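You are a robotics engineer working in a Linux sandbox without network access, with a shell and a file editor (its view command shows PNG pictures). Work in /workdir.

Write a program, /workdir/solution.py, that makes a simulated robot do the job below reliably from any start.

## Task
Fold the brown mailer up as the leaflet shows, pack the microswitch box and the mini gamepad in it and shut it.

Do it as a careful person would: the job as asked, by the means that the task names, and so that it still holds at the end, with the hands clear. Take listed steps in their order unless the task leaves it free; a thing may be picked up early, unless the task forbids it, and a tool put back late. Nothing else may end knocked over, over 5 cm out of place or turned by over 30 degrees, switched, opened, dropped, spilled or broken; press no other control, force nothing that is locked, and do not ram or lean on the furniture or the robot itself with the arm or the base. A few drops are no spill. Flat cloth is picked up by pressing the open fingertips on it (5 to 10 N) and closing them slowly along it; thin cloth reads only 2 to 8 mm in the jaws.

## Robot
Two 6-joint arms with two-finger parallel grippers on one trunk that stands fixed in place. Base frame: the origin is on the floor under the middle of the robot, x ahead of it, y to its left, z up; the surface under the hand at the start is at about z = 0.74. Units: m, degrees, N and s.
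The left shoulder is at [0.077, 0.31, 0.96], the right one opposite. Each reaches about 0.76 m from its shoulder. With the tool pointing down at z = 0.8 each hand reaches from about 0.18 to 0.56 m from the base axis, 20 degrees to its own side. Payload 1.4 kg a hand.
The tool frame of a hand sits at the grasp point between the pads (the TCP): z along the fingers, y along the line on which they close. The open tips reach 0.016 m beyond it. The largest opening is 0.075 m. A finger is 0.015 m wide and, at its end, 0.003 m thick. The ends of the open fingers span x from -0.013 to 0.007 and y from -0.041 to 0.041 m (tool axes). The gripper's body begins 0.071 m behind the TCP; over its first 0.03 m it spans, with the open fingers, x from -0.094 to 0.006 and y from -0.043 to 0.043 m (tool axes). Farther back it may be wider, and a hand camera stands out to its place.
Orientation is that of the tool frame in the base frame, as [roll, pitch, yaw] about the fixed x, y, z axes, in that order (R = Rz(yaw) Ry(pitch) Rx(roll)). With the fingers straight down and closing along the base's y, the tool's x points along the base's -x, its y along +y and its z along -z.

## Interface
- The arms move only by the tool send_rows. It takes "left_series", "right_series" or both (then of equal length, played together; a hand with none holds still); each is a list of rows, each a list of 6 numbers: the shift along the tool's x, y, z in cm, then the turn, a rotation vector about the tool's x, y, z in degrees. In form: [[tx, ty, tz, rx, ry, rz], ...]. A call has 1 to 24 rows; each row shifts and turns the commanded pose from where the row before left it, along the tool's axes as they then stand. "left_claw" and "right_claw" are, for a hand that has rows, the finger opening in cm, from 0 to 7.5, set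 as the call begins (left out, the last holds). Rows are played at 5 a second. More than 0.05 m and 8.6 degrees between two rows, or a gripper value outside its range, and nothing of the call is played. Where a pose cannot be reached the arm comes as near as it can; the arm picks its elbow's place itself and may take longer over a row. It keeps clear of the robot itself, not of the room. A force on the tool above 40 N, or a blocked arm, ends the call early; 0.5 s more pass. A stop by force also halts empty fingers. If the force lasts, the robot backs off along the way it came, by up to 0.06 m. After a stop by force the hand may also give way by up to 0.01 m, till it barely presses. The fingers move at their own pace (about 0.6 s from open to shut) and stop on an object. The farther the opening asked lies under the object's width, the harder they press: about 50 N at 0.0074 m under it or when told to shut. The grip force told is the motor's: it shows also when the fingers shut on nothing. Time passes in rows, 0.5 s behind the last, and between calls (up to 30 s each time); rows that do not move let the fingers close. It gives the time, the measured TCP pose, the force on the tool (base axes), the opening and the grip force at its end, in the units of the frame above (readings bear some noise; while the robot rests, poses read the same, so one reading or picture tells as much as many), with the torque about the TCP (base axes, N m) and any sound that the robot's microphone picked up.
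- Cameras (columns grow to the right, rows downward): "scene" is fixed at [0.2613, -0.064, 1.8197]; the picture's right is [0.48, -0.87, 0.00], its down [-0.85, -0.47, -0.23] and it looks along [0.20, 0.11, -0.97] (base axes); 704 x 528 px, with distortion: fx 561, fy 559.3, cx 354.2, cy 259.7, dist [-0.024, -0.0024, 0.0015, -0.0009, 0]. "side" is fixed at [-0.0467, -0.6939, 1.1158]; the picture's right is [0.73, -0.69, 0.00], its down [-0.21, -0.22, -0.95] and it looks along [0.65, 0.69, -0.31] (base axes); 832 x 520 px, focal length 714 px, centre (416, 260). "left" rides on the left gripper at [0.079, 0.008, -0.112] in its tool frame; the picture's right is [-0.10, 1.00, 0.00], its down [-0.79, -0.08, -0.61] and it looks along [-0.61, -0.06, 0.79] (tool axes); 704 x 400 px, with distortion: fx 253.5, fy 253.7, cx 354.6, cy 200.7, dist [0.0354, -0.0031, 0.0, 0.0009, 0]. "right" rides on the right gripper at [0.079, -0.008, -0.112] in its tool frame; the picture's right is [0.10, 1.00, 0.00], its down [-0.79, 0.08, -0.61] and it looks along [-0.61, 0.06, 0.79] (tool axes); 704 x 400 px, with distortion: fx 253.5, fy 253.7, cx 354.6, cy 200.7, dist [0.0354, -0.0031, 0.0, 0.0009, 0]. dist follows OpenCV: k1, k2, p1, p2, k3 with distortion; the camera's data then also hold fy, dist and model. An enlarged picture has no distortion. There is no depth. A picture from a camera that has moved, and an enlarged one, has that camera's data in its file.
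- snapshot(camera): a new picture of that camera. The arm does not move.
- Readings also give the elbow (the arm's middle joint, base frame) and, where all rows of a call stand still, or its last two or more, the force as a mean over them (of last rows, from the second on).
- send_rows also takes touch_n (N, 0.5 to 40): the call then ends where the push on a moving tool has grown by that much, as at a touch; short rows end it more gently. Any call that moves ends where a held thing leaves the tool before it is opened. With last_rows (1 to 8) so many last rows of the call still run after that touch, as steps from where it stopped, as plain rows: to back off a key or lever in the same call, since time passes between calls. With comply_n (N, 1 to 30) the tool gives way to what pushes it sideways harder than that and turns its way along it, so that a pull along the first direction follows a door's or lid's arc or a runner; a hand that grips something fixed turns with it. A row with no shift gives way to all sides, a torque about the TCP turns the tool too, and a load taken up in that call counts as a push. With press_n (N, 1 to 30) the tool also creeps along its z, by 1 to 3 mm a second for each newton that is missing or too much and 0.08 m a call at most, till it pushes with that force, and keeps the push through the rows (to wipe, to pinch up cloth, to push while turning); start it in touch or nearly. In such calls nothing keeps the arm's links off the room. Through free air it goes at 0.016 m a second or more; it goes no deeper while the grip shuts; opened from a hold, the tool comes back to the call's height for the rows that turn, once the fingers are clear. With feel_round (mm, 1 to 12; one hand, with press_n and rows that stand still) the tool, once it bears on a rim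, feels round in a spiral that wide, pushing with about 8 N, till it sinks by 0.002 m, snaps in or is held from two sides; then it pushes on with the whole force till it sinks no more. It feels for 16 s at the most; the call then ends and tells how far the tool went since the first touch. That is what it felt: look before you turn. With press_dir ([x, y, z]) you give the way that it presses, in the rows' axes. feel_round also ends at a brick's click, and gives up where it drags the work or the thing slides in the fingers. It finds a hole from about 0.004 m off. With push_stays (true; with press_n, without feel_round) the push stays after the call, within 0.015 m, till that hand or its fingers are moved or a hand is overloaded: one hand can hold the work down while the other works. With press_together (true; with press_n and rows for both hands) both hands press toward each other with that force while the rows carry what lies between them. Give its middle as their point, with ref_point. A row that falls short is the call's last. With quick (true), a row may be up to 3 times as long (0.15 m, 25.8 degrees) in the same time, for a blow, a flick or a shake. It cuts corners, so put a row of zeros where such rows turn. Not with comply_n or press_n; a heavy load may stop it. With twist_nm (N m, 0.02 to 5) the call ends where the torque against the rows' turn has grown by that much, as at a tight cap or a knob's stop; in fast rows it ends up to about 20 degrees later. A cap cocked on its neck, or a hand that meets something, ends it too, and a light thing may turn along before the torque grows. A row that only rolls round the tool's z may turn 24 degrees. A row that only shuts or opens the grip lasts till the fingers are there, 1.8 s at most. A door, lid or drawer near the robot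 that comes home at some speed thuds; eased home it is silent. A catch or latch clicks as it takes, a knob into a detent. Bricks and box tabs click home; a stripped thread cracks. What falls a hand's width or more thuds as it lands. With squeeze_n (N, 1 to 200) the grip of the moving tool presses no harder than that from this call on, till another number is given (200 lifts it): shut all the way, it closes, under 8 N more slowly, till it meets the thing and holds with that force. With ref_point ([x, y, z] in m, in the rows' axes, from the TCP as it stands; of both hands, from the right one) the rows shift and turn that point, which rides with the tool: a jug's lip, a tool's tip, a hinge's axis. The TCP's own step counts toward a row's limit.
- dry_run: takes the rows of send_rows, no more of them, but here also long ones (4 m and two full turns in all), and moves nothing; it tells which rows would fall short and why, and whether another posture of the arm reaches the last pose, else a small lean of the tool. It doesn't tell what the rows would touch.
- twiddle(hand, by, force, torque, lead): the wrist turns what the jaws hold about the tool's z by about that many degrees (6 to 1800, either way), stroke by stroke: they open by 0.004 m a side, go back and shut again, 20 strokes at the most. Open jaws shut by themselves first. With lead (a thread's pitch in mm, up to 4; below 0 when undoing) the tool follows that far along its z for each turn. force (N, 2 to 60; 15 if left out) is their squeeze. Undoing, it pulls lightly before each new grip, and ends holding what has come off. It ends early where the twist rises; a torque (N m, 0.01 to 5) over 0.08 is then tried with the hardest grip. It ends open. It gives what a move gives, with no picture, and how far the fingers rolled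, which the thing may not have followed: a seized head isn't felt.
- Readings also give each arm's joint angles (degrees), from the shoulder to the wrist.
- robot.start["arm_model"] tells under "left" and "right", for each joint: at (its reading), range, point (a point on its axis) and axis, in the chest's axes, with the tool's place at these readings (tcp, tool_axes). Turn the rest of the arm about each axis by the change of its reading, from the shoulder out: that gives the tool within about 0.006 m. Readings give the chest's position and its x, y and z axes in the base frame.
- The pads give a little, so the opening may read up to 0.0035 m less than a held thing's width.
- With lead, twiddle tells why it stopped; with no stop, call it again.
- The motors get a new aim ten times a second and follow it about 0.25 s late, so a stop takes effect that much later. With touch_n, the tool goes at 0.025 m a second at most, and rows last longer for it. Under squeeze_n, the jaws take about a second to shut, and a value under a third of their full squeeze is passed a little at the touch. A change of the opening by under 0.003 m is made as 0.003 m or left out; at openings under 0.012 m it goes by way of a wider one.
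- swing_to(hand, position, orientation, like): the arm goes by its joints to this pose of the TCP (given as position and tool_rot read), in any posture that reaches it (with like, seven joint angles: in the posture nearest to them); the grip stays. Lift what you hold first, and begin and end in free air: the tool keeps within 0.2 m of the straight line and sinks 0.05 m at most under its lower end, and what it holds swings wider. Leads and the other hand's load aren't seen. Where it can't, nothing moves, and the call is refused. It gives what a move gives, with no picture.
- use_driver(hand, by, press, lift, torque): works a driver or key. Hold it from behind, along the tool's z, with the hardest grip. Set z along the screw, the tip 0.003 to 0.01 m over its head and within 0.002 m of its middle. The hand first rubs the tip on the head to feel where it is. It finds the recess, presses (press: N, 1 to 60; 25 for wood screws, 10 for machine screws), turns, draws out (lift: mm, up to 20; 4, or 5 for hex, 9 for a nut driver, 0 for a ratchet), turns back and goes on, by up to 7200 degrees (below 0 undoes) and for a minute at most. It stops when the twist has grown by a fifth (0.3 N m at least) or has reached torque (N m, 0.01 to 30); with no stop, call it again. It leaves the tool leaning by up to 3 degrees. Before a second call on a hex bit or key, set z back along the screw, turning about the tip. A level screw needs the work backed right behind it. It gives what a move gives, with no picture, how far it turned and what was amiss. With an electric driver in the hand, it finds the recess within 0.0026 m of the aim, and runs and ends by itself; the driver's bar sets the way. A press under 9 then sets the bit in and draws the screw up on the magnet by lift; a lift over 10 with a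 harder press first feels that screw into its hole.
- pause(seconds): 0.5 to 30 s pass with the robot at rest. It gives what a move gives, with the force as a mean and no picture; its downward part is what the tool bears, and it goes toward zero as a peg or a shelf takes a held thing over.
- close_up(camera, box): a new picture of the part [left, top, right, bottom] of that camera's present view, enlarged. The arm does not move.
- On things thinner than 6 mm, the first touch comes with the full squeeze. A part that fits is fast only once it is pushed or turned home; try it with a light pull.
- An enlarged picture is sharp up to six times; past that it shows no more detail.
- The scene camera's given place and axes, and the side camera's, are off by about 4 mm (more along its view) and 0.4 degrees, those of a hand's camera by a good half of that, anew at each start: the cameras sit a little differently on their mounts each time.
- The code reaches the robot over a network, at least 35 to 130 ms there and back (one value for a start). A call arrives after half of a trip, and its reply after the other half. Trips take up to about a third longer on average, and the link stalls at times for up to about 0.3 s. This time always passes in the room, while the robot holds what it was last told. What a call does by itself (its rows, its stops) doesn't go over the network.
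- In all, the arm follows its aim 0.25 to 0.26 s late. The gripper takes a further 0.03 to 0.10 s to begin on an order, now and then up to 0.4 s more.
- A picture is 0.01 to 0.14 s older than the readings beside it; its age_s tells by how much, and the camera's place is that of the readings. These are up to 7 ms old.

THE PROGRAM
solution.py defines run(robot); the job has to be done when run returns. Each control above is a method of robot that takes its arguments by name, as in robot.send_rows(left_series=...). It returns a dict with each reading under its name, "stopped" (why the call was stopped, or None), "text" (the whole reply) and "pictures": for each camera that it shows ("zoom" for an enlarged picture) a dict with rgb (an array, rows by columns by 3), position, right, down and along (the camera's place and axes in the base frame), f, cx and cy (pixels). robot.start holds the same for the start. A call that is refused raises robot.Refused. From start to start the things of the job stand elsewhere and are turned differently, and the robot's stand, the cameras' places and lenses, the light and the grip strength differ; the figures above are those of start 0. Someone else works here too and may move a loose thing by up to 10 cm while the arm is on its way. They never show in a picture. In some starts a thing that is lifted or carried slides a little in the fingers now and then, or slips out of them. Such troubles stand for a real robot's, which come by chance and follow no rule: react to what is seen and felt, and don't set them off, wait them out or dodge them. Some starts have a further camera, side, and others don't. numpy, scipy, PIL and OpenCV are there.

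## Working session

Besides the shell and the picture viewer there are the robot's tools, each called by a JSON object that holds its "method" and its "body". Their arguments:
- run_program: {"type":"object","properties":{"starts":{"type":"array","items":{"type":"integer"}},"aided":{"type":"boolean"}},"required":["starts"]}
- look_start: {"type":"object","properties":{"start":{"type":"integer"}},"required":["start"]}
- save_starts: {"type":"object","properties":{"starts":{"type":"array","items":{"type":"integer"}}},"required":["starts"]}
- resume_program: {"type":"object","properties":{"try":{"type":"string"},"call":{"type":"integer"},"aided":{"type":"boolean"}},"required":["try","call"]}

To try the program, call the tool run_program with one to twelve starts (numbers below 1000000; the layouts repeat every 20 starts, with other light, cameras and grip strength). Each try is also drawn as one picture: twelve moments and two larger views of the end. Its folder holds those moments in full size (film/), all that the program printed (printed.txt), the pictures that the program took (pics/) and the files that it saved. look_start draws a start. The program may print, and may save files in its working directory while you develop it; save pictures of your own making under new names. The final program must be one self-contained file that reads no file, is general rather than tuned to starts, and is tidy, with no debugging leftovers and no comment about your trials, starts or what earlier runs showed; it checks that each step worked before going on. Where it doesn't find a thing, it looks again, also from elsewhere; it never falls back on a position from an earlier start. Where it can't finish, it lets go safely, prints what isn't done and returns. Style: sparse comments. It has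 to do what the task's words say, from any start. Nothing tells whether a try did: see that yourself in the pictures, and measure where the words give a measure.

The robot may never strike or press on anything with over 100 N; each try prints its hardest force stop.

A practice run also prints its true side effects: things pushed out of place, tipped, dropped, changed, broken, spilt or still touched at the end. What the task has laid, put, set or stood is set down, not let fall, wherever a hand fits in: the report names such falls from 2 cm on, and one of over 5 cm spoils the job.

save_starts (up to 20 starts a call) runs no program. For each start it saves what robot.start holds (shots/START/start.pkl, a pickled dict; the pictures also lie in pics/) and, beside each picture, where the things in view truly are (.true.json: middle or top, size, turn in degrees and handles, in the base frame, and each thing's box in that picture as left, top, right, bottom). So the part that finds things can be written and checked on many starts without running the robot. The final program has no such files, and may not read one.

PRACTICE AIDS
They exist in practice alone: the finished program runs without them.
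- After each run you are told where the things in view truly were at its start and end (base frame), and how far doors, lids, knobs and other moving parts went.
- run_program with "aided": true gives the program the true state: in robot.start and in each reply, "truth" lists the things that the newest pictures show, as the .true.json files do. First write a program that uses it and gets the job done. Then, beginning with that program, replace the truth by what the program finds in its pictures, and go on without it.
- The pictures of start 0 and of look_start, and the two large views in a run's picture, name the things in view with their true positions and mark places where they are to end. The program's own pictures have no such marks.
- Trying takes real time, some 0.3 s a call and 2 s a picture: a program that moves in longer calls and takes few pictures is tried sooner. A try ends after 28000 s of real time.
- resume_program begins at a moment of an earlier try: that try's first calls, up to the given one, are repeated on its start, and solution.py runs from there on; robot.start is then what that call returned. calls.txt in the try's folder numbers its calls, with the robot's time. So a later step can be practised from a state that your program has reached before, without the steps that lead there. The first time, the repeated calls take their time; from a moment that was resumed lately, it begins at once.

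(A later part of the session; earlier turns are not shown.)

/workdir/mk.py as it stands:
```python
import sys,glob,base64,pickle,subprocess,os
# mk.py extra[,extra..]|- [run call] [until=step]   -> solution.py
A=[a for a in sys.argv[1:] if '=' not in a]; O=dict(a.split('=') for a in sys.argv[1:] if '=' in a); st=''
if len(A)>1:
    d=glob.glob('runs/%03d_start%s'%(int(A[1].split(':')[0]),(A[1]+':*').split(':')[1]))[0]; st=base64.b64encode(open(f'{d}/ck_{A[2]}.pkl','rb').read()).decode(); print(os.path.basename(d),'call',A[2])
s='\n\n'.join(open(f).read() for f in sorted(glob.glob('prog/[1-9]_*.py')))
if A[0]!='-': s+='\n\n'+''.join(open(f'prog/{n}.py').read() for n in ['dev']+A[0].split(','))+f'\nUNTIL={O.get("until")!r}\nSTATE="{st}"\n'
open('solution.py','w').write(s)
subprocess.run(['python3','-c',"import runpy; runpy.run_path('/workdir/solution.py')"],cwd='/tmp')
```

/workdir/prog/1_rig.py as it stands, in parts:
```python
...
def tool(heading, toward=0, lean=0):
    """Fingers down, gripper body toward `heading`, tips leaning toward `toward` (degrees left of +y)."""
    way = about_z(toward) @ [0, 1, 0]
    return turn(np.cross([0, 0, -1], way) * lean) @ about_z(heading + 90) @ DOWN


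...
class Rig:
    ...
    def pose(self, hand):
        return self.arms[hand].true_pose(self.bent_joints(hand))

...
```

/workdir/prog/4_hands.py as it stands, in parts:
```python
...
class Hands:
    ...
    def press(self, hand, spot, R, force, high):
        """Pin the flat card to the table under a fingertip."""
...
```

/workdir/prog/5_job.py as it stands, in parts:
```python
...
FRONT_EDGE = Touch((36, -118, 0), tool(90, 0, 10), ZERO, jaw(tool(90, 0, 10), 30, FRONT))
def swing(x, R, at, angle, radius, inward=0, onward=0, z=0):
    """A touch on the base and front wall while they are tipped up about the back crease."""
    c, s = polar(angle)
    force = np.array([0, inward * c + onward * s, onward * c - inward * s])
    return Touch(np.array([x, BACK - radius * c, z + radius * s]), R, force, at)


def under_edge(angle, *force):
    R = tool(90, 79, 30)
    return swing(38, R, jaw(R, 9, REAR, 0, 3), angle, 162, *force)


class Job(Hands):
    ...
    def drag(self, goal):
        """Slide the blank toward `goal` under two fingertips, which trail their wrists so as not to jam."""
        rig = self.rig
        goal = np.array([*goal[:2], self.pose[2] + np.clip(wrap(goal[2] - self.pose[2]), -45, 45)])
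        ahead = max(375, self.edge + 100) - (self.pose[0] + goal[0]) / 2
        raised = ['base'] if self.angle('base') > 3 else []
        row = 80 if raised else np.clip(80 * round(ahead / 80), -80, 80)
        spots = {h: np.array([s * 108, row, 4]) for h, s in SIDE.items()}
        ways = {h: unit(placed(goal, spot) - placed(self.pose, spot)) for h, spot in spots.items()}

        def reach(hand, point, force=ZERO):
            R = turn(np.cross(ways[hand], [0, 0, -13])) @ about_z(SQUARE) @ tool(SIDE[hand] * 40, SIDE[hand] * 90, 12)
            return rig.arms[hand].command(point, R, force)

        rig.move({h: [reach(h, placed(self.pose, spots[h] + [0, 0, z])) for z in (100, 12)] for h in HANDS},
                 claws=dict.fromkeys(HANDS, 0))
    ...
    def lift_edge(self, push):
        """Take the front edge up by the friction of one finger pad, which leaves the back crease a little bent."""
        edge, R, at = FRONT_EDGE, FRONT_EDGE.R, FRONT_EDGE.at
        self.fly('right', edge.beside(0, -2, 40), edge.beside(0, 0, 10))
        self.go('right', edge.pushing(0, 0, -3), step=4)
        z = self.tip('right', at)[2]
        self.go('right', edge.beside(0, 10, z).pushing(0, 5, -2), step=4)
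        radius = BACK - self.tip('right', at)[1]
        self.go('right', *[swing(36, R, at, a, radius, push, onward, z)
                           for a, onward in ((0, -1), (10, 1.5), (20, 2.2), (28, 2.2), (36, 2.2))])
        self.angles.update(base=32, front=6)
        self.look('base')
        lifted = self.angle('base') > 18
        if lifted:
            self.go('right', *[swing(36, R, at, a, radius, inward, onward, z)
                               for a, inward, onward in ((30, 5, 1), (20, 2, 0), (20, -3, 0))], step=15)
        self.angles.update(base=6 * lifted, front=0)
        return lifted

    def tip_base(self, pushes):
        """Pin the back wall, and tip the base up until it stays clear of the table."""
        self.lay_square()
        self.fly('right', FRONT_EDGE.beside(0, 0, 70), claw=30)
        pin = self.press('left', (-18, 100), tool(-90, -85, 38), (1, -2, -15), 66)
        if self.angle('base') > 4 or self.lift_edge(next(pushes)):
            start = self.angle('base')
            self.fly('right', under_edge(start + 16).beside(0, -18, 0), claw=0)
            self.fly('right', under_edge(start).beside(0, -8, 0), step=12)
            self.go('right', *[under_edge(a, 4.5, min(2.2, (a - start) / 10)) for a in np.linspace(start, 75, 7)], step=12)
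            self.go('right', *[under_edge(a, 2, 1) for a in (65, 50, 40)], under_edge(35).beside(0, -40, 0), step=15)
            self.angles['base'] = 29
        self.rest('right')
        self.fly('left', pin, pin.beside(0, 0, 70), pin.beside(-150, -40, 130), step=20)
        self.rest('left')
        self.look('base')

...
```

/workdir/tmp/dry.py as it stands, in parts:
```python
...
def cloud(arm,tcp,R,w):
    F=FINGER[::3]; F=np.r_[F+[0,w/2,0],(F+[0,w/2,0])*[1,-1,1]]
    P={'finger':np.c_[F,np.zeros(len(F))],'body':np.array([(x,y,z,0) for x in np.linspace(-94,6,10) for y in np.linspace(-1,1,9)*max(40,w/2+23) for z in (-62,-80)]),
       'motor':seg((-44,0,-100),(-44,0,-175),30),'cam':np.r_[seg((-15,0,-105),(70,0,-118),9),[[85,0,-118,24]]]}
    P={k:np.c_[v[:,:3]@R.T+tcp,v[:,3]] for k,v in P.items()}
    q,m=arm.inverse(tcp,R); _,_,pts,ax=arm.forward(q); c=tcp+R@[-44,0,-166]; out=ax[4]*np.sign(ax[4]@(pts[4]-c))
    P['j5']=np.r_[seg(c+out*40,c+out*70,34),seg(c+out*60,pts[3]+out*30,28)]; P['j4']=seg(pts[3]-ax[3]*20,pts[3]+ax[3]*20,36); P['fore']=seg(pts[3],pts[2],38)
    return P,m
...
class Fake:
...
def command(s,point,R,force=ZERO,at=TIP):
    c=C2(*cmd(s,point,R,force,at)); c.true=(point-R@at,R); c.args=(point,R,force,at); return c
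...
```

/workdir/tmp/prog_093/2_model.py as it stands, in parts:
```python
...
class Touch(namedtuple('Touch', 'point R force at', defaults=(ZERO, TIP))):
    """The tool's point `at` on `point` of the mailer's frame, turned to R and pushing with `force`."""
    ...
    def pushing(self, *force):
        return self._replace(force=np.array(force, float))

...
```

```bash
cd /workdir && ls runs | tail -8; cat runs/099_start101/log.txt | cut -c1-220
```

```text
097_start73
098_start73
099_start101
099_start103
099_start104
099_start107
099_start111
099_start118
calib 11 11 [429.2  41.6 -82.2] [0.3 1.2 2.2 2.3 2.4 1.8 2.1 2.1 2.4 1.4 2.2]
shift [-2.1 -0.6 -0.2]
  see 22 prepare (429 41 -82) q0.29 e(0 0 0) 
   pick 110 0.67 [0. 0. 0.]
   pick 45 0.62 [0. 0. 0.]
== 44 put_aside t43  |431 42 -82
   pick 110 0.76 [-2.  0.  0.]
   pick 45 0.76 [0. 0. 0.]
== 63 put_aside t65 
== 63 PREPARE t65 
edge 280.0 
SHOVE [14.4 93.4 -4.7]
   slip [-0.2 -2.2  0.7] [ 6.4 -6.4  0.7]
   tips [ 0.2 -3.6 -0. ] [-5.6 -6.2 -0. ] [[2.5, 3.1, 5.8], [3.7, 7.4, 4.8]]
   tips [ 1.1 -0.1 -0. ] [-3.1 -2.7 -0. ] [[1.9, 2.9, 6.6], [-0.3, 2.1, 8.6]]
   tips [ 1.8  0.9 -0. ] [-1.3  0.6 -0. ] [[-1.0, 3.7, 6.8], [3.5, 3.5, 7.3]]
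VIS! 73 drag (412 63 -85) q-0.07 e(-7 59 -2) 
MISHAP the mailer does not look as it should [('counted', 1860), ('drag', 1884), ('drag', 1076)]
  back_off r(136 -90 47)e(1 0 3)F(1 -2 2)w12  |421 5 -82
  back_off r(186 -90 72)e(-1 -1 3)F(1 0 3)w12 
  back_off l(-106 -84 50)e(1 0 4)F(1 -1 3)w12 
  back_off l(-156 -84 75)e(0 -1 0)F(-2 -2 3)w12 
  see 92 recover (419 3 -82) q0.27 e(1 -1 0) 
   slip [0.1 0.2 2.8] [ 2.8 -9.4  0.1]
   tips [ 1.3 -0.4 -0. ] [-5.9 -3.  -0. ] [[-6.8, 3.0, 6.8], [5.9, 2.1, 3.8]]
   tips [ 1.2  1.5 -0. ] [-3.2 -2.  -0. ] [[-11.1, 5.7, 8.9], [6.5, 1.9, 7.2]]
   tips [-2.6  1.5 -0. ] [ 0.4 -0.5 -0. ] [[7.7, -4.3, 5.0], [0.6, 0.3, 8.9]]
  see 100 drag (416 -1 -89) q0.18 e(0 0 0) 
   slip [0.7 1.1 3.8] [  1.2 -14.7   1.6]
   tips [-1.3  1.4  0. ] [-0.5  2.3  0. ] [[-1.4, -0.7, 5.6], [2.4, -1.8, 5.9]]
  see 104 drag (415 0 -89) q0.18 e(0 0 0) 
   slip [1.7 2.4 2.6] [  2.8 -18.    0.6]
  see 110 drag (415 0 -89) q0.31 e(0 0 0) 
== 111 drag*2 t118  |417 0 -89
  tip_base r(36 -118 70)e(0 2 0)F(-3 2 0)w30 
  press l(-18 100 12)e(0 -3 -4)F(-1 0 -1)w0 
  press l(-18 100 4)e(2 0 -7)F(-2 -7 -8)w0 
  press l(-20 100 11)e(-1 -1 -1)F(2 5 -15)w0 
  lift_edge r(36 -118 10)e(0 2 -1)F(-1 1 -4)w30 
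  lift_edge r(36 -118 0)e(-2 3 -1)F(-2 0 -4)w30 
  lift_edge r(36 -108 1)e(-1 1 0)F(-5 7 0)w30 
  lift_edge r(36 -78 95)e(-9 1 3)F(-2 7 0)w30 base=32 front=6
  see 122 lift_edge (417 -4 -87) base=32 q0.21 e(0 -1 0) base/32
  lift_edge r(36 -99 56)e(-6 15 1)F(-2 2 -1)w30 base=8 front=1 |419 -3 -87
  tip_base r(38 -117 61)e(-2 1 2)F(4 -3 3)w0 
  tip_base r(38 -118 17)e(-1 -1 0)F(-1 1 -3)w0 
  tip_base r(38 10 156)e(-3 -8 4)F(-2 10 0)w0 base=77 front=4
  tip_base r(38 -121 93)e(-3 1 3)F(1 -3 1)w0 base=33 front=1
  tip_base l(-170 60 141)e(1 -3 1)F(-1 -3 1)w0 
  see 133 tip_base (418 -4 -87) base=33 q0.30 e(0 0 0) base/32
== 133 tip_base t161 
   slip [-1.9 -4.2  4.7] [ 2.7 -7.   0.2]
   tips [-7.9  0.8 -0. ] [-11.6   0.1  -0. ] [[1.1, 0.1, 7.1], [5.8, -0.5, 5.6]]
   tips [ 2.4 -0.2 -0. ] [-6.8 -1.1 -0. ] [[2.1, -0.1, 7.6], [1.1, -3.8, 9.3]]
   tips [4.4 0.1 0. ] [ 4.8 -0.8 -0. ] [[8.1, -1.3, 6.8], [6.2, 1.1, 6.1]]
VIS! 141 drag (396 3 -86) base=69 q-0.04 e(14 4 0) base/5
MISHAP the mailer does not look as it should [('counted', 1860), ('drag', 1884), ('drag', 1076)]
  back_off r(120 57 48)e(1 0 2)F(4 -8 2)w12 back=24 base=0 LBE=-2 RBE=-2 |385 -3 -86
  back_off r(170 57 73)e(2 -1 3)F(2 -4 1)w12 
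  back_off l(-123 61 51)e(-1 0 2)F(-5 -7 1)w12  |387 0 -86
  back_off l(-173 61 76)e(-2 -2 3)F(-2 -5 1)w12 
  see 160 recover (384 0 -86) base=-0 q0.16 e(-1 0 0) base/0
   slip [-4.5 -4.2  3.4] [ 5.8 -8.5  0.1]
   tips [-7.8  1.9 -0. ] [-3.8 -1.9 -0. ] [[3.9, -0.8, 5.4], [1.5, -1.1, 5.7]]
   tips [-1.   1.3 -0. ] [ 0.5 -2.1 -0. ] [[4.9, -1.1, 7.6], [2.0, -1.9, 8.3]]
  see 167 drag (351 0 -85) q0.06 e(1 0 0) 
   slip [ -3.9 -15.2   3.9] [  2.8 -14.1   0.6]
   tips [-6.1 -0.  -0. ] [-3.1  0.1 -0. ] [[5.5, -1.7, 4.7], [7.1, 1.1, 5.0]]
   tips [-1.9 -0.2 -0. ] [-0.7  0.7  0. ] [[5.0, 0.5, 3.5], [0.2, -2.0, 7.4]]
  see 172 drag (344 0 -84) q0.06 e(1 1 0) 
   slip [ -3.8 -17.8   4.2] [  3.6 -13.8   0.5]
  see 178 drag (342 -1 -84) q0.13 e(0 0 0) 
== 178 drag*2 t214  |345 0 -84
  crease_back l(-150 170 130)e(0 0 -1)F(2 8 1)w0 
  press l(-40 243 12)e(1 -1 -2)F(1 0 -1)w0 back=6 base=20 |348 0 -92
  press l(-40 243 4)e(4 2 -3)F(1 3 -8)w0 back=0 base=26 LBE=0 RBE=0
  press l(-44 241 7)e(-1 -1 -2)F(-1 -2 -12)w0 
  see 185 crease_back (346 0 -93) base=26 q0.26 e(0 0 0) base/26
  crease_back r(65 -117 104)e(-2 -1 -1)F(-4 0 0)w0 
  crease_back r(45 23 160)e(0 -7 -12)F(-1 4 -7)w0 base=73 front=3 |369 -7 -88
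  crease_back r(45 110 65)e(-5 -5 0)F(1 2 -4)w0 back=-2 base=104 front=1 lid=2 |393 -52 -76
  crease_back r(45 122 53)e(-12 -20 0)F(-1 3 -1)w0 back=-6 lid=5 |446 -108 -55
  crease_back r(105 -37 156)e(3 -3 1)F(4 -2 1)w0 back=0 base=50 lid=0 |424 -89 -63
MISHAP the left hand cannot reach its place [('counted', 1860), ('crease_back', 1140), ('fly', 859)]
  back_off r(122 -48 192)e(-1 0 0)F(1 1 2)w12 
  back_off r(172 -48 217)e(0 0 2)F(2 1 1)w12 
  back_off l(-107 219 42)e(1 0 2)F(0 -5 2)w12  |420 -94 -63
  back_off l(-157 219 67)e(1 3 7)F(0 -1 1)w12 
  see 210 recover (419 -95 -63) base=49 q0.31 e(1 0 0) base/49
  crease_back l(-150 170 130)e(1 -1 -1)F(6 7 0)w12 
  press l(-40 243 12)e(-1 -2 -5)F(11 10 -2)w0 
  press l(-40 243 4)e(1 -2 -7)F(0 -2 -8)w0 
  press l(-41 245 11)e(0 0 0)F(3 2 -13)w0 
  crease_back r(65 -79 158)e(2 -1 0)F(1 5 0)w0 
  crease_back r(45 23 160)e(-3 -8 2)F(0 5 1)w0 back=-4 base=83 lid=3
  crease_back r(45 110 65)e(-3 -19 -10)F(-1 1 -5)w0 base=139
  crease_back r(45 122 53)e(-2 -22 -14)F(0 5 -3)w0 back=-16 base=154 lid=15 RBE=-4
  crease_back r(105 -37 156)e(-2 1 2)F(2 2 2)w0 back=-3 base=84 lid=3 RBE=-1
  crease_back l(-241 25 181)e(-2 -3 -1)F(1 0 1)w0 back=0 base=80
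  see 226 crease_back (418 -95 -63) base=80 q0.33 e(0 0 0) base/80
== 226 crease_back*2 t323 
end base=80 lid=3 |420 -95 -63
```

```bash
cd /workdir && cat runs/099_start111/log.txt | cut -c1-260 | sed -n 1,80p; cat prog/3_vision.py
```

```text
calib 9 11 [ 322.9   62.8 -122.6] [1.1 1.  1.6 1.9 1.6 2.2 1.  2.2 1.6]
shift [-1.4 -0.5 -0.2]
  see 22 prepare (323 63 -123) q0.27 e(0 0 0) 
   pick 110 0.73 [ 0. -2.  0.]
   pick 45 0.64 [2. 0. 0.]
== 44 put_aside t43  |324 63 -122
== 46 put_aside t43 
== 46 PREPARE t43 
edge 188.0 
SHOVE [ 96.1   6.  -11. ]
   slip [-0.8 -6.7  1.2] [6.1 2.3 0.1]
   tips [-25.8   1.2  -0. ] [-2.7 -4.7 -0. ] [[8.0, 0.6, 4.8], [2.0, 3.6, 6.5]]
   tips [-17.1   2.8  -0. ] [-0.6  1.1  0. ] [[6.0, 0.3, 10.0], [0.1, 2.5, 8.0]]
   tips [-3.7  0.8 -0. ] [-0.7  2.2 -0. ] [[5.8, 0.2, 8.0], [1.8, 3.4, 8.7]]
   tips [10.2 -1.8 -0. ] [ 0.6  2.4 -0. ] [[3.5, 0.0, 6.8], [1.5, 2.6, 7.8]]
VIS! 67 drag (386 54 -116) q-0.08 e(77 31 -1) 
MISHAP the mailer does not look as it should [('counted', 1860), ('drag', 1884), ('drag', 1076)]
  back_off r(132 12 46)e(-2 2 3)F(1 0 2)w12  |312 22 -114
  back_off r(182 12 71)e(0 0 1)F(0 2 1)w12 
  back_off l(-107 -28 49)e(0 -2 1)F(-1 -5 2)w12  |309 21 -114
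  back_off l(-157 -28 74)e(1 -1 3)F(0 -6 4)w12 
  see 86 recover (308 21 -114) q0.28 e(1 0 0) 
   slip [-0.6 -2.9  4.3] [-0.8  3.3 -2.3]
   tips [-0.9  0.1  0. ] [ 0.2  0.2 -0. ] [[-6.3, -1.0, 6.7], [-13.2, -3.6, 7.8]]
  see 92 drag (335 12 -102) q0.24 e(0 0 0) 
   slip [-0.9 -3.4  4.1] [-1.4 13.  -1.9]
   tips [-3.1  1.  -0. ] [ 0.9 -1.7 -0. ] [[2.4, -2.3, 7.4], [-4.0, -0.1, 6.2]]
  see 96 drag (352 5 -94) q0.24 e(1 0 0) 
   slip [-0.1 -3.2  4.2] [-4.5 22.6 -1.4]
  see 102 drag (352 5 -94) q0.31 e(1 0 0) 
== 103 drag*2 t96  |353 5 -93
  tip_base r(36 -118 70)e(0 -1 0)F(-8 2 0)w30 
  press l(-18 100 12)e(-3 0 -4)F(1 2 -2)w0 
  press l(-18 100 4)e(-1 1 -8)F(1 0 -9)w0 
  press l(-17 99 12)e(-1 -1 -1)F(1 -3 -16)w0 
  lift_edge r(36 -118 10)e(1 0 -2)F(2 -1 -1)w30 
  lift_edge r(36 -118 0)e(-1 2 -1)F(1 0 -5)w30 
  lift_edge r(36 -108 1)e(-2 1 -1)F(-2 6 -3)w30 
   >> right hand out of reach, approached as far as the arm can: row 16 (row 16: the arm would meet the other arm; short by 0.007 m and 0.0 degrees)
MISHAP an arm was stopped on its way [('counted', 1860), ('tip_base', 1106), ('lift_edge', 1090)]
  back_off r(31 -49 135)e(-3 -1 5)F(0 0 3)w42 base=3 |355 2 -92
  back_off r(81 -49 160)e(2 0 1)F(5 0 -1)w42 
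  back_off l(-44 97 46)e(-1 -2 1)F(-3 -3 1)w12 back=3 base=0
  back_off l(-94 97 71)e(1 -4 1)F(-1 -6 2)w12 
  see 130 recover (352 2 -92) base=1 q0.29 e(-2 0 0) base/0
  tip_base r(36 -118 70)e(0 0 0)F(-8 2 0)w30 
  press l(-18 100 12)e(-2 -2 -1)F(1 1 -2)w0 
  press l(-18 100 4)e(-1 -2 -8)F(2 0 -9)w0 back=0 base=4
  press l(-17 102 12)e(1 -2 -1)F(1 -3 -16)w0 
  lift_edge r(36 -118 10)e(0 1 -2)F(2 -1 -3)w30 
  lift_edge r(36 -118 0)e(-1 1 -1)F(-2 0 -5)w30 base=0
  lift_edge r(36 -108 1)e(-1 -3 0)F(-4 7 -2)w30 back=2
   >> right hand out of reach, approached as far as the arm can: row 16 (row 16: the arm would meet the other arm; short by 0.003 m and 0.0 degrees)
MISHAP an arm was stopped on its way [('counted', 1860), ('tip_base', 1106), ('lift_edge', 1090)]
  back_off r(40 -66 132)e(-2 -1 3)F(3 -3 2)w42 base=5 |367 -2 -89
  back_off r(90 -66 157)e(4 -1 1)F(3 -2 0)w42 
  back_off l(-46 102 46)e(-1 -3 2)F(-3 -5 2)w12 back=0 |362 -3 -89
  back_off l(-96 102 71)e(0 -3 3)F(0 -2 2)w12 
  see 170 recover (361 -2 -89) base=7 q0.29 e(1 1 0) base/6
  tip_base r(36 -118 70)e(0 3 -1)F(-3 1 -2)w30 
  press l(-18 100 12)e(-1 -1 -3)F(0 0 -2)w0 
  press l(-18 100 4)e(1 1 -7)F(2 2 -10)w0 
  press l(-19 99 11)e(0 -2 -2)F(2 -1 -17)w0 
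  tip_base r(38 -116 63)e(0 0 0)F(3 0 -3)w0 
  tip_base r(38 -117 19)e(0 -1 -1)F(0 -1 -2)w0 
  tip_base r(38 10 156)e(-2 -4 3)F(-4 9 0)w0 base=75 front=4
  tip_base r(38 -121 93)e(-2 2 0)F(4 -5 1)w0 base=32 front=1
  tip_base l(-169 59 141)e(-1 -3 1)F(-2 -2 -1)w0 
  see 197 tip_base (361 -3 -89) base=32 q0.31 e(0 0 0) base/31
== 197 tip_base*3 t199 
   slip [-3.1 -4.7  4.7] [ 0.7 -4.4 -1.5]
   tips [-10.1   0.6  -0. ] [-4.4  4.2 -0. ] [[1.1, -0.3, 5.6], [-3.2, -6.3, 7.3]]
   tips [-4.2 -1.  -0. ] [-0.1  1.  -0. ] [[6.2, -1.2, 8.0], [1.0, -3.4, 6.4]]
   tips [-2.2 -1.9 -0. ] [ 1.6 -0.6 -0. ] [[7.4, -1.1, 6.8], [2.1, -3.4, 5.8]]
  see 205 drag (346 1 -85) base=28 q0.18 e(1 1 0) base/27
   slip [ -7.2 -12.4   5.7] [-2.6 -7.6 -1.3]
   tips [-9.   1.2  0. ] [-2.4  1.6 -0. ] [[4.1, -0.8, 4.9], [4.1, -1.3, 7.0]]
   tips [-3.2  0.2 -0. ] [-0.8  0.5  0. ] [[1.9, -0.2, 6.9], [1.7, -3.4, 6.1]]
   tips [-1.  -0.1  0. ] [-1.2  0.   0. ] [[4.4, -0.6, 6.7], [3.2, -2.2, 6.5]]
  see 211 drag (343 1 -85) base=28 q0.17 e(1 0 0) base/27
Thing = namedtuple('Thing', 'name size')
SWITCH, PAD = Thing('microswitch box', (84, 52, 17)), Thing('mini gamepad', (110, 48, 17))


def overhead(cam, image, height):
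    points = plan_points(height)
    return sample(image, cam.project(points)) * cam.sees(points)


def match(layers):
    """The pose at which each layer's outlines stand out best from a band around them in its map, and the score."""
    corners = np.concatenate([outline for _, outlines in layers for outline in outlines])
    radius = np.linalg.norm(corners, axis=1).max() / CELL
    half, band = int(1.2 * radius) + 2, np.ones((2 * int(radius / 9) + 3,) * 2, 'u1')

    def best(yaw):
        response = 1
        for plan, outlines in layers:
            mask = np.zeros((2 * half + 1,) * 2, 'u1')
            for outline in outlines:
                cells = outline @ about_z(yaw)[:2, :2].T / CELL + half
                cv2.fillPoly(mask, [np.round(cells[:, ::-1] * 16).astype('i4')], 1, shift=4)
            around = cv2.dilate(mask, band) - mask
            kernel = mask / mask.sum() - around / around.sum()
            response = response * cv2.filter2D(plan, -1, kernel.astype('f4'), borderType=cv2.BORDER_CONSTANT).clip(0)
        i, j = np.unravel_index(response.argmax(), response.shape)
        return response[i, j] ** (1 / len(layers)), PLAN_X[i], PLAN_Y[j], yaw

    rough = max(best(yaw) for yaw in range(-180, 180, 12))
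    score, *pose = max(best(rough[3] + step) for step in np.arange(-7.5, 8, 1.5))
    return score, np.array(pose)


def spot_blank(cam):
    return match([(overhead(cam, cam.card, 3), [panel.outline for panel in PANELS.values()])])


def spot_thing(cam, thing, floor=0):
    top = floor + thing.size[2]
    if thing is PAD:
        footprint = np.minimum(overhead(cam, cam.yellow, floor), overhead(cam, cam.yellow, top))
        return match([(footprint, [np.array(mirrored([(41, -24), (55, 0), (41, 24)]))]),
                      (overhead(cam, -cam.yellow, top), [np.array(arc(-34, 0, 11, range(30, 360, 60)))])])
    stripe, label = ([np.array(mirrored([(42, a), (42, b)]))] for a, b in ((7, 26), (-26, 7)))
    return match([(overhead(cam, cam.blue, top), stripe), (overhead(cam, ramp(cam.light, -.2, .4), top), label)])


def bare_table(cams):
    """A map of where any of these pictures shows bare table."""
    return np.max([overhead(cam, (1 - cam.dark) * (1 - cam.blue) * ramp(cam.brown, .09, .05), 0) for cam in cams], 0) > .5


def table_edge(cams, pose):
    beside = (overhead(cams[0], silhouette(cams[0], pose, {}), 0) == 0) & (abs(PLAN_Y) < 480)
    share = (bare_table(cams) & beside).sum(1) / beside.sum(1)
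    return PLAN_X[(share < .45) & (PLAN_X < 350)].max(initial=PLAN_X[0])


def rim_points(gap=4):
    """Points along both edges of every panel's rim, the outward direction there, and the panel's number."""
    rows = []
    for number, panel in enumerate(PANELS.values()):
        corners = panel.outline[::1 if cv2.contourArea(panel.outline, True) > 0 else -1].astype(float)
        for a, b in zip(corners, np.roll(corners, -1, 0)):
            n, (u, v) = int(np.linalg.norm(b - a) / gap), unit(b - a)
            rows += [(*(a + (k + .5) / n * (b - a)), z, v, -u, 0, number) for k in range(n) for z in (0, 3)]
    rows = np.array(rows)
    return rows[:, :3], rows[:, 3:6], rows[:, 6].astype(int)


def panel_masks():
    masks = np.zeros((len(PANELS), 1100, 1100), 'u1')
    for mask, panel in zip(masks, PANELS.values()):
        cv2.fillPoly(mask, [np.round(2 * panel.outline + 550).astype('i4')], 1)
    return masks > 0


RIM, OUTWARD, OWNER = rim_points()
MASKS = panel_masks()


def panel_frames(pose, angles):
    frames = fold(angles)
    turns, shifts = (np.array(part) for part in zip(*(frames[name] for name in PANELS)))
    return about_z(pose[2]) @ turns, placed(pose, shifts)


def folded(frames, flat, owner):
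    return np.einsum('nij,nj->ni', frames[0][owner], flat) + frames[1][owner]


def cast(eye, points, frames):
    """For rays from the eye through these points: whether card lies before the point, and whether behind it."""
    before, behind = np.zeros((2, len(points)), bool)
    for mask, R, t in zip(MASKS, *frames):
        start, ray = (eye - t) @ R, (points - eye) @ R
        for face in (0, 3):
            u = (face - start[2]) / (ray[:, 2] + 1e-9)
            column, row = np.clip(2 * (start[:2] + u[:, None] * ray[:, :2]) + 550.5, 0, 1099).astype(int).T
            hit = mask[row, column] & (u > 0)
            before, behind = before | hit & (u < 1), behind | hit & (u > 1)
    return before, behind


class Edges:
    """The rim points that one picture should show, and the evidence for an edge at each step across them."""
    REACH = 30

    def __init__(self, cam, pose, angles):
        frames = panel_frames(pose, angles)
        points = folded(frames, RIM + .8 * OUTWARD + (RIM - 1.5) * [0, 0, .2], OWNER)
        hidden, backed = cast(cam.position, points, frames)
        self.cam, self.index = cam, np.flatnonzero(cam.sees(points) & ~hidden)
        flat, out, self.owner = RIM[self.index], OUTWARD[self.index], OWNER[self.index]
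        self.uv, along, outward = (cam.project(folded(frames, flat + step, self.owner))
                                   for step in (0, np.cross([0, 0, 1], out), out + (flat - 1.5) * [0, 0, .2]))
        scale = np.maximum(cam.focal[0] / cam.depth(points[self.index]), .8)[:, None]
        normal = unit(along - self.uv) @ [[0, -1], [1, 0]]
        normal *= np.sign(np.sum((outward - self.uv) * normal, 1))[:, None]
        self.across = normal / scale
        self.weight = np.minimum(np.linalg.norm(along - self.uv, axis=1) / scale[:, 0], 1) * cam.trust
        line = self.uv[:, None] + np.arange(-self.REACH - 3, self.REACH + 4)[:, None] * (normal * scale)[:, None]
        self.edge, self.misfit = self.evidence(line, backed[self.index, None])

    def evidence(self, line, backed):
        if not len(line):
            return np.zeros((2, 0, 2 * self.REACH + 1), 'f4')
        card, dark, light = (sample(image, line) for image in (self.cam.card, self.cam.dark, self.cam.light))
        dark = np.maximum(dark, ((line < 1) | (line > self.cam.size - 2)).any(2))

        def at(image, k):
            return image[:, 3 + k:image.shape[1] - 3 + k]

        inside, clear = at(card, -3), 1 - np.maximum(at(dark, 3), at(dark, -3))
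        outline = np.maximum(at(card, -1) - at(card, 1) + inside - at(card, 3), 0) / 2
        step = abs(at(light, 1) - at(light, -1))
        shade = np.maximum(inside, at(card, 3) * backed) * step / (step + .12)
        edge = clear * np.where(backed, .7 * shade, .75 * outline + .35 * shade)
        misfit = .4 * (1 - inside - at(dark, -3)) + .15 * ~backed * at(card, 3)
        return edge.astype('f4'), misfit.astype('f4')

    def shifts(self, cam, pose, angles):
        uv = cam.project(folded(panel_frames(pose, angles), RIM[self.index], self.owner))
        return np.sum((uv - self.uv) * self.across, 1)

    def scores(self, shifts, blur, weight=1):
        """The total evidence for each row of shifts."""
        if not len(self.index):
            return np.zeros(len(shifts))
        size = 2 * int(blur) + 1
        peaks = cv2.GaussianBlur(cv2.dilate(self.edge, np.ones((1, size))), (2 * size + 1, 1), blur * .7)
        table = (peaks - .7 * peaks.mean(1, keepdims=True) - self.misfit) * (self.weight * weight)[:, None]
        steps = np.clip(shifts + self.REACH + .5, 0, 2 * self.REACH).astype(int)
        return table[np.arange(len(table)), steps].sum(1)

    def nearest(self, width):
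        """The offset of the edge near each point, and how sure it is."""
        offsets = np.arange(-self.REACH, self.REACH + 1)
        votes = self.edge ** 3 * np.exp(-.5 * (offsets / width) ** 2)
        total = votes.sum(1) + 1e-6
        return votes @ offsets / total, self.weight * total / (total + .15)


class Fit:
    """The mailer's pose and some of its hinge angles, fitted to the edges in several pictures."""

    def __init__(self, cams, pose, angles, spreads):
        """`spreads` names the hinges to fit, and tells how far each is likely to be from its angle in `angles`."""
        self.cams, self.angles, self.hinges = cams, angles, list(spreads)
        self.spread = np.array([12, 12, 6, *spreads.values()])
        self.state = self.expected = np.array([*pose, *(angles.get(name, 0) for name in spreads)], float)
        unsure = {None: False}
        for name, panel in PANELS.items():
            unsure[name] = name in spreads or unsure[panel.parent]
        self.steady = np.array([.15 if unsure[name] else 1 for name in PANELS])

    def model(self, state):
        return state[:3], {**self.angles, **dict(zip(self.hinges, state[3:]))}

    def edges(self, state):
        """Each picture's edges, and their shift for a unit change of each value."""
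        for cam in self.cams:
            edges = Edges(cam, *self.model(state))
            yield edges, np.array([edges.shifts(cam, *self.model(state + step)) for step in np.eye(len(state))])

    def search(self, starts, steps, blur, weights=np.ones(len(PANELS))):
        """Go to the best of these small steps away from any of the starts."""
        found = []
        for start in starts:
            score = sum(edges.scores(steps @ slopes, blur * edges.cam.slack, weights[edges.owner])
                        for edges, slopes in self.edges(start))
            score = score - 2 * np.log1p(((start + steps - self.expected) / self.spread) ** 2).sum(1)
            found.append((score.max(), *(start + steps[score.argmax()])))
        self.state = np.array(max(found)[1:])

    def place(self, reach, weights=np.ones(len(PANELS)), offsets=(ZERO,), count=13):
        grid = np.stack(np.meshgrid(*[np.linspace(-reach, reach, count)] * 3), -1).reshape(-1, 3) * [1, 1, .45]
        axes = np.eye(len(self.state))[:3]
        self.search(self.state + offsets @ axes, grid @ axes, max(1, 1.7 * reach / count), weights)

    def swing(self, reach):
        for k, axis in enumerate(np.eye(len(self.state))[3:], 3):
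            offsets = [offset for offset in range(-reach, reach + 1, 14)
                       if offset == 0 or -15 < self.state[k] + offset < 130 and abs(offset) < 6 * self.spread[k]]
            self.search(self.state + np.outer(offsets, axis), np.outer(np.arange(-7, 7.1, .5), axis), 1.3)

    def polish(self, width):
        """One joint step for all values, in which each picture's camera may be a little off."""
        n = len(self.state)
        pull = 1 / (self.spread ** 2 + (self.expected - self.state) ** 2)
        matrix, vector, errors = np.diag(pull + .02), pull * (self.expected - self.state), []
        for edges, slopes in self.edges(self.state):
            cam, model = edges.cam, self.model(self.state)
            loose = np.repeat([.6, .2 if cam.name in HANDS else .04], 3) * cam.slack ** 1.5
            J = np.vstack([slopes, [edges.shifts(cam.nudged(step), *model) for step in np.diag(loose)]])
            offset, weight = edges.nearest(width * (1 + cam.slack) / 2)
            H, g = (J * weight / 6) @ J.T, (J * weight / 6) @ offset - np.r_[np.zeros(n), cam.strayed]
            inverse = np.linalg.inv(H[n:, n:] + np.eye(6))
            matrix += H[:n, :n] - H[:n, n:] @ inverse @ H[n:, :n]
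            vector += g[:n] - H[:n, n:] @ inverse @ g[n:]
            errors.append((cam, loose, inverse, H[n:, :n], g[n:]))
        step = np.linalg.solve(matrix, vector)
        self.state, self.cams = self.state + step, []
        for cam, loose, inverse, H, g in errors:
            error = inverse @ (g - H @ step)
            self.cams.append(cam.nudged(error * loose))
            self.cams[-1].strayed = cam.strayed + error

    def solve(self, offsets=(ZERO,)):
        """How well the best fit lies on the edges, its pose and its angles."""
        self.place(22, self.steady if len(offsets) == 1 else self.steady ** .3, offsets, 13 if len(offsets) == 1 else 9)
        self.place(7, self.steady)
        self.swing(98)
        self.place(7)
        self.swing(0)
        for width in (3, 2.5, 2, 1.5, 1.5):
            self.polish(width)
        views = [Edges(cam, *self.model(self.state)) for cam in self.cams]
        score = sum(edges.scores(np.zeros((1, len(edges.index))), 1.5)[0] for edges in views)
        return score / (sum(edges.weight.sum() for edges in views) + 60), *self.model(self.state)


def measure(cams, pose, angles, spreads, loaded):
    """Fit the mailer near `pose`, and if that fits badly, much farther around. `loaded` hands bend under their load."""
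    for cam in cams:
        cam.slack, cam.trust = (3, .3) if cam.name in loaded else (1.7, .7) if cam.name in HANDS else (1, 1)
        cam.strayed = np.zeros(6)
    best = Fit(cams, pose, angles, spreads).solve()
    if best[0] < .22 and not loaded:
        around = [(x, y, yaw) for x in range(-132, 133, 44) for y in range(-132, 133, 44) for yaw in (-20, 0, 20)
                  if np.hypot(x, y) < 145]
        best = max(best, Fit(cams, pose, angles, spreads).solve(around), key=lambda fit: fit[0])
    return best


def silhouette(cam, pose, angles):
    mask, frames = np.zeros(cam.size[::-1], 'u1'), fold(angles)
    for name, panel in PANELS.items():
        R, t = frames[name]
        rim = np.linspace(panel.outline, np.roll(panel.outline, -1, 0), 4, False, axis=1).reshape(-1, 2)
        for z in (0, 1.5, 3):
            points = placed(pose, np.c_[rim, np.full(len(rim), z)] @ R.T + t)
            points = points[cam.depth(points) > 20]
            if len(points) > 2:
                cv2.fillPoly(mask, [(cam.project(points) * 16).astype('i4')], 1, shift=4)
    return mask


def flat_outline(cam, pose):
    """Points on the flat blank's outline: place, pixel and outward direction in the picture."""
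    mask = silhouette(cam, pose, {}).astype('f4')
    flat, out = RIM[::2] + [0, 0, 1.5], OUTWARD[::2]

    def pixel(points):
        return cam.project(placed(pose, points))

    uv = pixel(flat)
    normal = unit(pixel(flat + np.cross([0, 0, .5], out)) - uv) @ [[0, -1], [1, 0]]
    normal *= np.sign(np.sum((pixel(flat + .5 * out) - uv) * normal, 1))[:, None]
    flat = flat + [0, 0, 1.5] * np.sign(np.sum((pixel(flat + [0, 0, 1]) - uv) * normal, 1))[:, None]
    uv, points = pixel(flat), placed(pose, flat)
    ok = cam.sees(points) & (sample(mask, uv[:, None] + np.array([[2.5], [4], [6]]) * normal[:, None]).max(1) < .3)
    return points[ok], uv[ok], normal[ok]


def brown_step(cam, uv, normal, reach):
    """How far along each normal the card gives way to a bright background, and where it does."""
    s = np.arange(-reach - 3, reach + 3.1, .5)
    line = uv[:, None] + s[:, None] * normal[:, None]
    c, dark = sample(cam.brown, line), sample(cam.dark, line)
    g = (c[:, :-12] + c[:, 2:-10] + c[:, 4:-8] - c[:, 8:-4] - c[:, 10:-2] - c[:, 12:]) / 3
    g = g * (dark[:, 12:] < .5) * (c[:, :-12] > .08)
    k = np.clip((g * (1 - .3 * (s[6:-6] / reach) ** 2)).argmax(1), 1, g.shape[1] - 2)
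    a, b, d = (g[np.arange(len(k)), k + i] for i in (-1, 0, 1))
    return s[6:-6][k] + .5 * np.clip(.5 * (a - d) / np.minimum(a - 2 * b + d, -1e-6), -1, 1), b > .06


def resect(cam, pose):
    """The camera's pose as the flat blank's outline tells it, or None."""
    x = np.zeros(6)
    for reach in (25, 20, 14, 10, 6, 4, 3, 3):
        points, uv, normal = flat_outline(cam.nudged(x), pose)
        if len(uv) < 100:
            return None
        step, ok = brown_step(cam, uv, normal, reach)
        if ok.sum() < 60:
            return None

        def miss(x):
            across = np.sum((cam.nudged(x).project(points) - uv) * normal, 1) - step
            return np.r_[across[ok], x / np.repeat([10, 4], 3) * reach * .3]

        fit = least_squares(miss, x, loss='cauchy', f_scale=reach * .15)
        x = fit.x
    return cam.nudged(x) if ok.sum() > 100 and np.median(abs(fit.fun)) < .6 else None


def calibrate(rig, views, pose):
    """Fit the errors of both arms and the scene camera to views of the flat blank; returns the blank's pose."""
    Q, origin = about_z(pose[2]), placed(pose, ZERO)
    seen = [(view, (cam.position - origin) @ Q, Q.T @ cam.axes)
            for view, cam in ((view, resect(rig.corrected(view), pose)) for view in views) if cam]
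    spreads = {'left': Arm.SPREAD, 'right': Arm.SPREAD, 'scene': np.repeat([4, .4], 3)}

    def parts(u):
        shift, *errors = np.split(u, [3, 21, 39])
        return pose + shift * [10, 10, 1], {name: e * spread for e, (name, spread) in zip(errors, spreads.items())}

    def miss(u):
        at, errors = parts(u)
        Q, out = about_z(at[2]), []
        for view, p, R in seen:
            cam = rig.corrected(view, errors[view.name])
            shift, spin = cam.position - placed(at, p), turn_of(cam.axes @ (Q @ R).T)
            if view.name in HANDS:
                out += [shift / .7, spin / .14]
            else:
                out += [(shift - np.cross(np.radians(spin), Q @ p)) / [.5, .5, 3], spin / [.5, .5, .1]]
        return np.concatenate(out + [u[3:]] + [rig.arms[h].home_miss(errors[h]) / 2 for h in HANDS])

    while True:
        names = [view.name for view, _, _ in seen]
        if 'scene' not in names or min(map(names.count, HANDS)) < 3:
            raise Failed('the cameras did not see the blank well enough')
        fit = least_squares(miss, np.zeros(45), loss='soft_l1', f_scale=2)
        misses = np.linalg.norm(fit.fun[:6 * len(seen)].reshape(-1, 6), axis=1)
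        if misses.max() < 6.5:
            break
        del seen[misses.argmax()]
    pose, errors = parts(fit.x)
    log('calib',len(seen),len(views),pose,misses)
    rig.scene_error = errors['scene']
    for hand in HANDS:
        rig.arms[hand].error = errors[hand]
    return pose
```

```bash
cd /workdir && python3 mk.py aided && for e in 188 230 280; do echo edge $e; python3 tmp/dry.py edge=$e to=raise_walls | grep -E 'arms|margin'; done; grep -h 'meet the other' runs/08[7-9]*/log.txt runs/09*/log.txt | cut -c1-200; grep -c . runs/094*/log.txt | head -3; grep -h -A0 'see .* lift_edge' runs/08[9]*/log.txt runs/09[34]*/log.txt | awk '{print $4,$5,$6,$7,$NF}' | tr '\n' ';'
```

```text
edge 188
carry_out:1741/tip_base:1106/lift_edge:1090 CMD arms fore-j5 13
carry_out:1741/tip_base:1106/lift_edge:1096 CMD arms fore-j5 19
edge 230
carry_out:1741/tip_base:1106/lift_edge:1090 CMD arms fore-j5 24
carry_out:1741/tip_base:1106/lift_edge:1090 CMD arms j4-body 21
carry_out:1741/tip_base:1106/lift_edge:1096 CMD arms fore-j5 25
edge 280
carry_out:1741/tip_base:1105/press:879 CMD arms fore-j5 30
carry_out:1741/tip_base:1106/lift_edge:1090 CMD arms fore-j5 13
carry_out:1741/tip_base:1106/lift_edge:1096 CMD arms fore-j5 15
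   >> left hand out of reach, approached as far as the arm can: row 2 (row 2: the arm would meet the other arm; short by 0.008 m and 1.0 degrees)
   >> right hand out of reach, approached as far as the arm can: row 4 (row 4: the arm would meet the other arm; short by 0.01 m and 2.0 degrees)
   >> right hand out of reach, approached as far as the arm can: row 2 (row 2: the arm would meet the other arm; short by 0.004 m and 1.0 degrees)
   >> right hand out of reach, approached as far as the arm can: row 2 (row 2: the arm would meet the other arm; short by 0.011 m and 2.0 degrees)
   >> right hand out of reach, approached as far as the arm can: row 1 (row 1: the arm would meet the other arm; short by 0.005 m and 1.0 degrees)
   >> right hand out of reach, approached as far as the arm can: row 4 (row 4: the arm would meet the other arm; short by 0.005 m and 1.0 degrees)
   >> right hand out of reach, approached as far as the arm can: row 4 (row 4: the arm would meet the other arm; short by 0.004 m and 1.0 degrees)
   >> right hand out of reach, approached as far as the arm can: row 16 (row 16: the arm would meet the other arm; short by 0.005 m and 0.0 degrees)
   >> left hand out of reach, approached as far as the arm can: row 13 (row 13: the arm would meet the other arm; short by 0.005 m and 1.0 degrees)
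   >> right hand out of reach, approached as far as the arm can: row 16 (row 16: the arm would meet the other arm; short by 0.007 m and 0.0 degrees)
   >> right hand out of reach, approached as far as the arm can: row 16 (row 16: the arm would meet the other arm; short by 0.003 m and 0.0 degrees)
runs/094_start73/log.txt:341
runs/094_start80/log.txt:347
runs/094_start82/log.txt:329
(431 -10 -86) base=0 base/0;    --;(433 -12 -85) base=32 base/32;    --;(343 -7 -88) base=32 base/31;    --;(348 2 -90) base=32 base/32;    --;(357 3 -94) base=30 base/30;    --;(418 -1 -89) base=32 base/32;    --;(347 -5 -89) base=32 base/32;    --;(345 -6 -88) base=32 base/32;    --;(345 -4 -86) base=32 base/31;    --;(423 4 -85) base=32 base/31;    --;(354 -6 -87) base=32 base/31;    --;(373 -1 -88) base=32 base/32;    --;(371 -4 -88) base=32 base/32;    --;(350 -2 -88) base=32 base/32;    --;(347 -3 -89) base=32 base/31;    --;(424 5 -83) base=34 base/33;    --;(337 -6 -89) base=33 base/32;    --;(345 -6 -87) base=32 base/31;    --;(372 -5 -90) base=3 base/3;    --;(374 -8 -88) base=33 base/32;    --;(337 -5 -88) base=2 base/3;    --;(338 -6 -88) base=34 base/33;    --;(417 -8 -87) base=32 base/32;    --;(350 -6 -87) base=32 base/31;    --;(343 -15 -84) base=32 base/31;    --;(355 -2 -87) base=32 base/32;    --;(420 1 -88) base=31 base/31;    --;(339 -6 -88) base=32 base/31;    --;(348 -4 -89) base=1 base/0;    --;(349 -7 -87) base=34 base/33;    --;(371 -5 -86) base=31 base/31;
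```

```bash
cd /workdir && cat > tmp/scan_pin.py <<'EOF'
import sys
src=open('/workdir/tmp/dry.py').read().split("job=Job(Fake())")[0]
exec(src)
job=Job(Fake())
def clear(C):
    return min(((np.linalg.norm(a[:,None,:3]-b[None,:,:3],axis=2)-a[:,None,3]-b[None,:,3]).min(),k,l) for k,a in C['left'].items() for l,b in C['right'].items() for a,b in [(a[::5] if len(a)>200 else a,b[::5] if len(b)>200 else b)])
def test(spot,R,top,force=(1,-2,-15)):
    out=[]
    for x in (340,355,375,420):
        w=[]
        for yaw in (-95,-90,-84):
            job.pose=np.array([x,0,yaw]); l=job.command('left',Touch((*spot,4),R).pushing(*force)); C={'left':cloud(job.rig.arms['left'],*l[:2],0)[0]}
            res=[]
            for t,wd in ((swing(36,FRONT_EDGE.R,FRONT_EDGE.at,top,161,9,2.2,0),30),(under_edge(75,4.5,2.2),0)):
                r=job.command('right',t); C['right']=cloud(job.rig.arms['right'],*r[:2],wd)[0]; res.append(clear(C))
            w.append((res[0][0],res[1][0],l.margin,res[0][1]+'-'+res[0][2]))
        out.append('%3.0f %3.0f m%2.0f %s'%(min(a[0] for a in w),min(a[1] for a in w),min(a[2] for a in w),min(w)[3]))
    return ' | '.join(out)
for name,spot,R,top in [('now',(-18,100),tool(-90,-85,38),36),('33',(-18,100),tool(-90,-85,38),33),('x-28',(-28,100),tool(-90,-85,38),36),
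   ('lean42',(-18,100),tool(-90,-85,42),36),('tow-95',(-18,100),tool(-90,-95,38),36),('tow-75',(-18,100),tool(-90,-75,38),36),('head-75',(-18,100),tool(-75,-85,38),36),('head-105',(-18,100),tool(-105,-85,38),36),
   ('lean42 x-24 34',(-24,100),tool(-90,-85,42),34),('lean42 x-24 34 tow-92',(-24,100),tool(-90,-92,42),34)]:
    print('%-24s'%name,test(spot,R,top))
EOF
python3 tmp/scan_pin.py
```

```text
now                        2  54 m59 fore-j5 |   1  54 m58 fore-j5 |   1  55 m57 fore-j5 |  12  58 m47 fore-j5
33                         4  54 m59 fore-j5 |   2  54 m58 fore-j5 |   1  55 m57 fore-j5 |   9  58 m47 fore-j5
x-28                       9  61 m58 fore-j5 |   8  62 m57 fore-j5 |   8  62 m56 fore-j5 |  18  65 m47 fore-j5
lean42                    10  66 m56 fore-j5 |   9  66 m56 fore-j5 |  10  66 m56 fore-j5 |  21  69 m51 fore-j5
tow-95                     8  64 m54 fore-j5 |   6  65 m51 fore-j5 |   6  66 m46 fore-j5 |  20  69 m33 fore-j5
tow-75                    -5  48 m59 fore-j5 |  -5  48 m61 fore-j5 |  -4  48 m60 fore-j5 |  -3  50 m57 j4-body
head-75                    6  59 m59 fore-j5 |   5  60 m59 fore-j5 |   5  61 m56 fore-j5 |  16  64 m45 fore-j5
head-105                  -0  52 m45 fore-j5 |  -1  52 m44 fore-j5 |   1  53 m43 fore-j5 |  10  56 m40 j4-body
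lean42 x-24 34            15  70 m56 fore-j5 |  14  70 m56 fore-j5 |  14  71 m55 fore-j5 |  22  73 m50 fore-j5
lean42 x-24 34 tow-92     20  75 m54 fore-j5 |  18  76 m54 fore-j5 |  17  77 m52 fore-j5 |  26  80 m40 fore-j5
```

```bash
cd /workdir && python3 - <<'EOF'
import re
p='prog/5_job.py'; s=open(p).read()
s=s.replace("pin = self.press('left', (-18, 100), tool(-90, -85, 38), (1, -2, -15), 66)","pin = self.press('left', (-20, 100), tool(-90, -94, 41), (1, -2, -15), 66)")
s=s.replace("(28, 2.2), (36, 2.2))])","(28, 2.2), (35, 2.2))])")
s=s.replace("row = 80 if raised else np.clip(80 * round(ahead / 80), -80, 80)",
 "row = 80 if raised else np.clip(80 * round(ahead / 80), -80, 80)\n        row += np.clip((self.pose[0] - goal[0]) / 3, -10, 14)")
open(p,'w').write(s)
EOF
sed -i "s/^for name,spot,R,top in \[.*/for name,spot,R,top in [('new',(-20,100),tool(-90,-94,41),35),/" tmp/scan_pin.py; python3 tmp/scan_pin.py; grep -h -B0 'slip' runs/09[34]*/log.txt | awk '{gsub(/[\[\]]/," "); print $3,$6}' | sort -n | awk 'NR%6==1' | tr '\n' ';'
```

```text
new                       16  72 m55 fore-j5 |  13  73 m54 fore-j5 |  13  74 m49 fore-j5 |  25  77 m36 fore-j5
lean42                    10  66 m56 fore-j5 |   9  66 m56 fore-j5 |  10  66 m56 fore-j5 |  21  69 m51 fore-j5
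tow-95                     8  64 m54 fore-j5 |   6  65 m51 fore-j5 |   6  66 m46 fore-j5 |  20  69 m33 fore-j5
tow-75                    -5  48 m59 fore-j5 |  -5  48 m61 fore-j5 |  -4  48 m60 fore-j5 |  -3  50 m57 j4-body
head-75                    6  59 m59 fore-j5 |   5  60 m59 fore-j5 |   5  61 m56 fore-j5 |  16  64 m45 fore-j5
head-105                  -0  52 m45 fore-j5 |  -1  52 m44 fore-j5 |   1  53 m43 fore-j5 |  10  56 m40 j4-body
lean42 x-24 34            15  70 m56 fore-j5 |  14  70 m56 fore-j5 |  14  71 m55 fore-j5 |  22  73 m50 fore-j5
lean42 x-24 34 tow-92     20  75 m54 fore-j5 |  18  76 m54 fore-j5 |  17  77 m52 fore-j5 |  26  80 m40 fore-j5
-20.2 -7.4;-16.7 -13.5;-11.7 -63.4;-7.4 -19.9;-6.4 -5.4;-5.8 -17.1;-5.3 0.9;-4.7 -15.8;-3.8 -4.2;-3.1 -4.4;-1.4 -8.8; ; ; ; ; ; ; ; ; ; ; ; ; ; ; ; ; ;0.7 -5.;2.1 -17.6;3.5 0.6;10.6 -14.2;16.6 -13.7;
```

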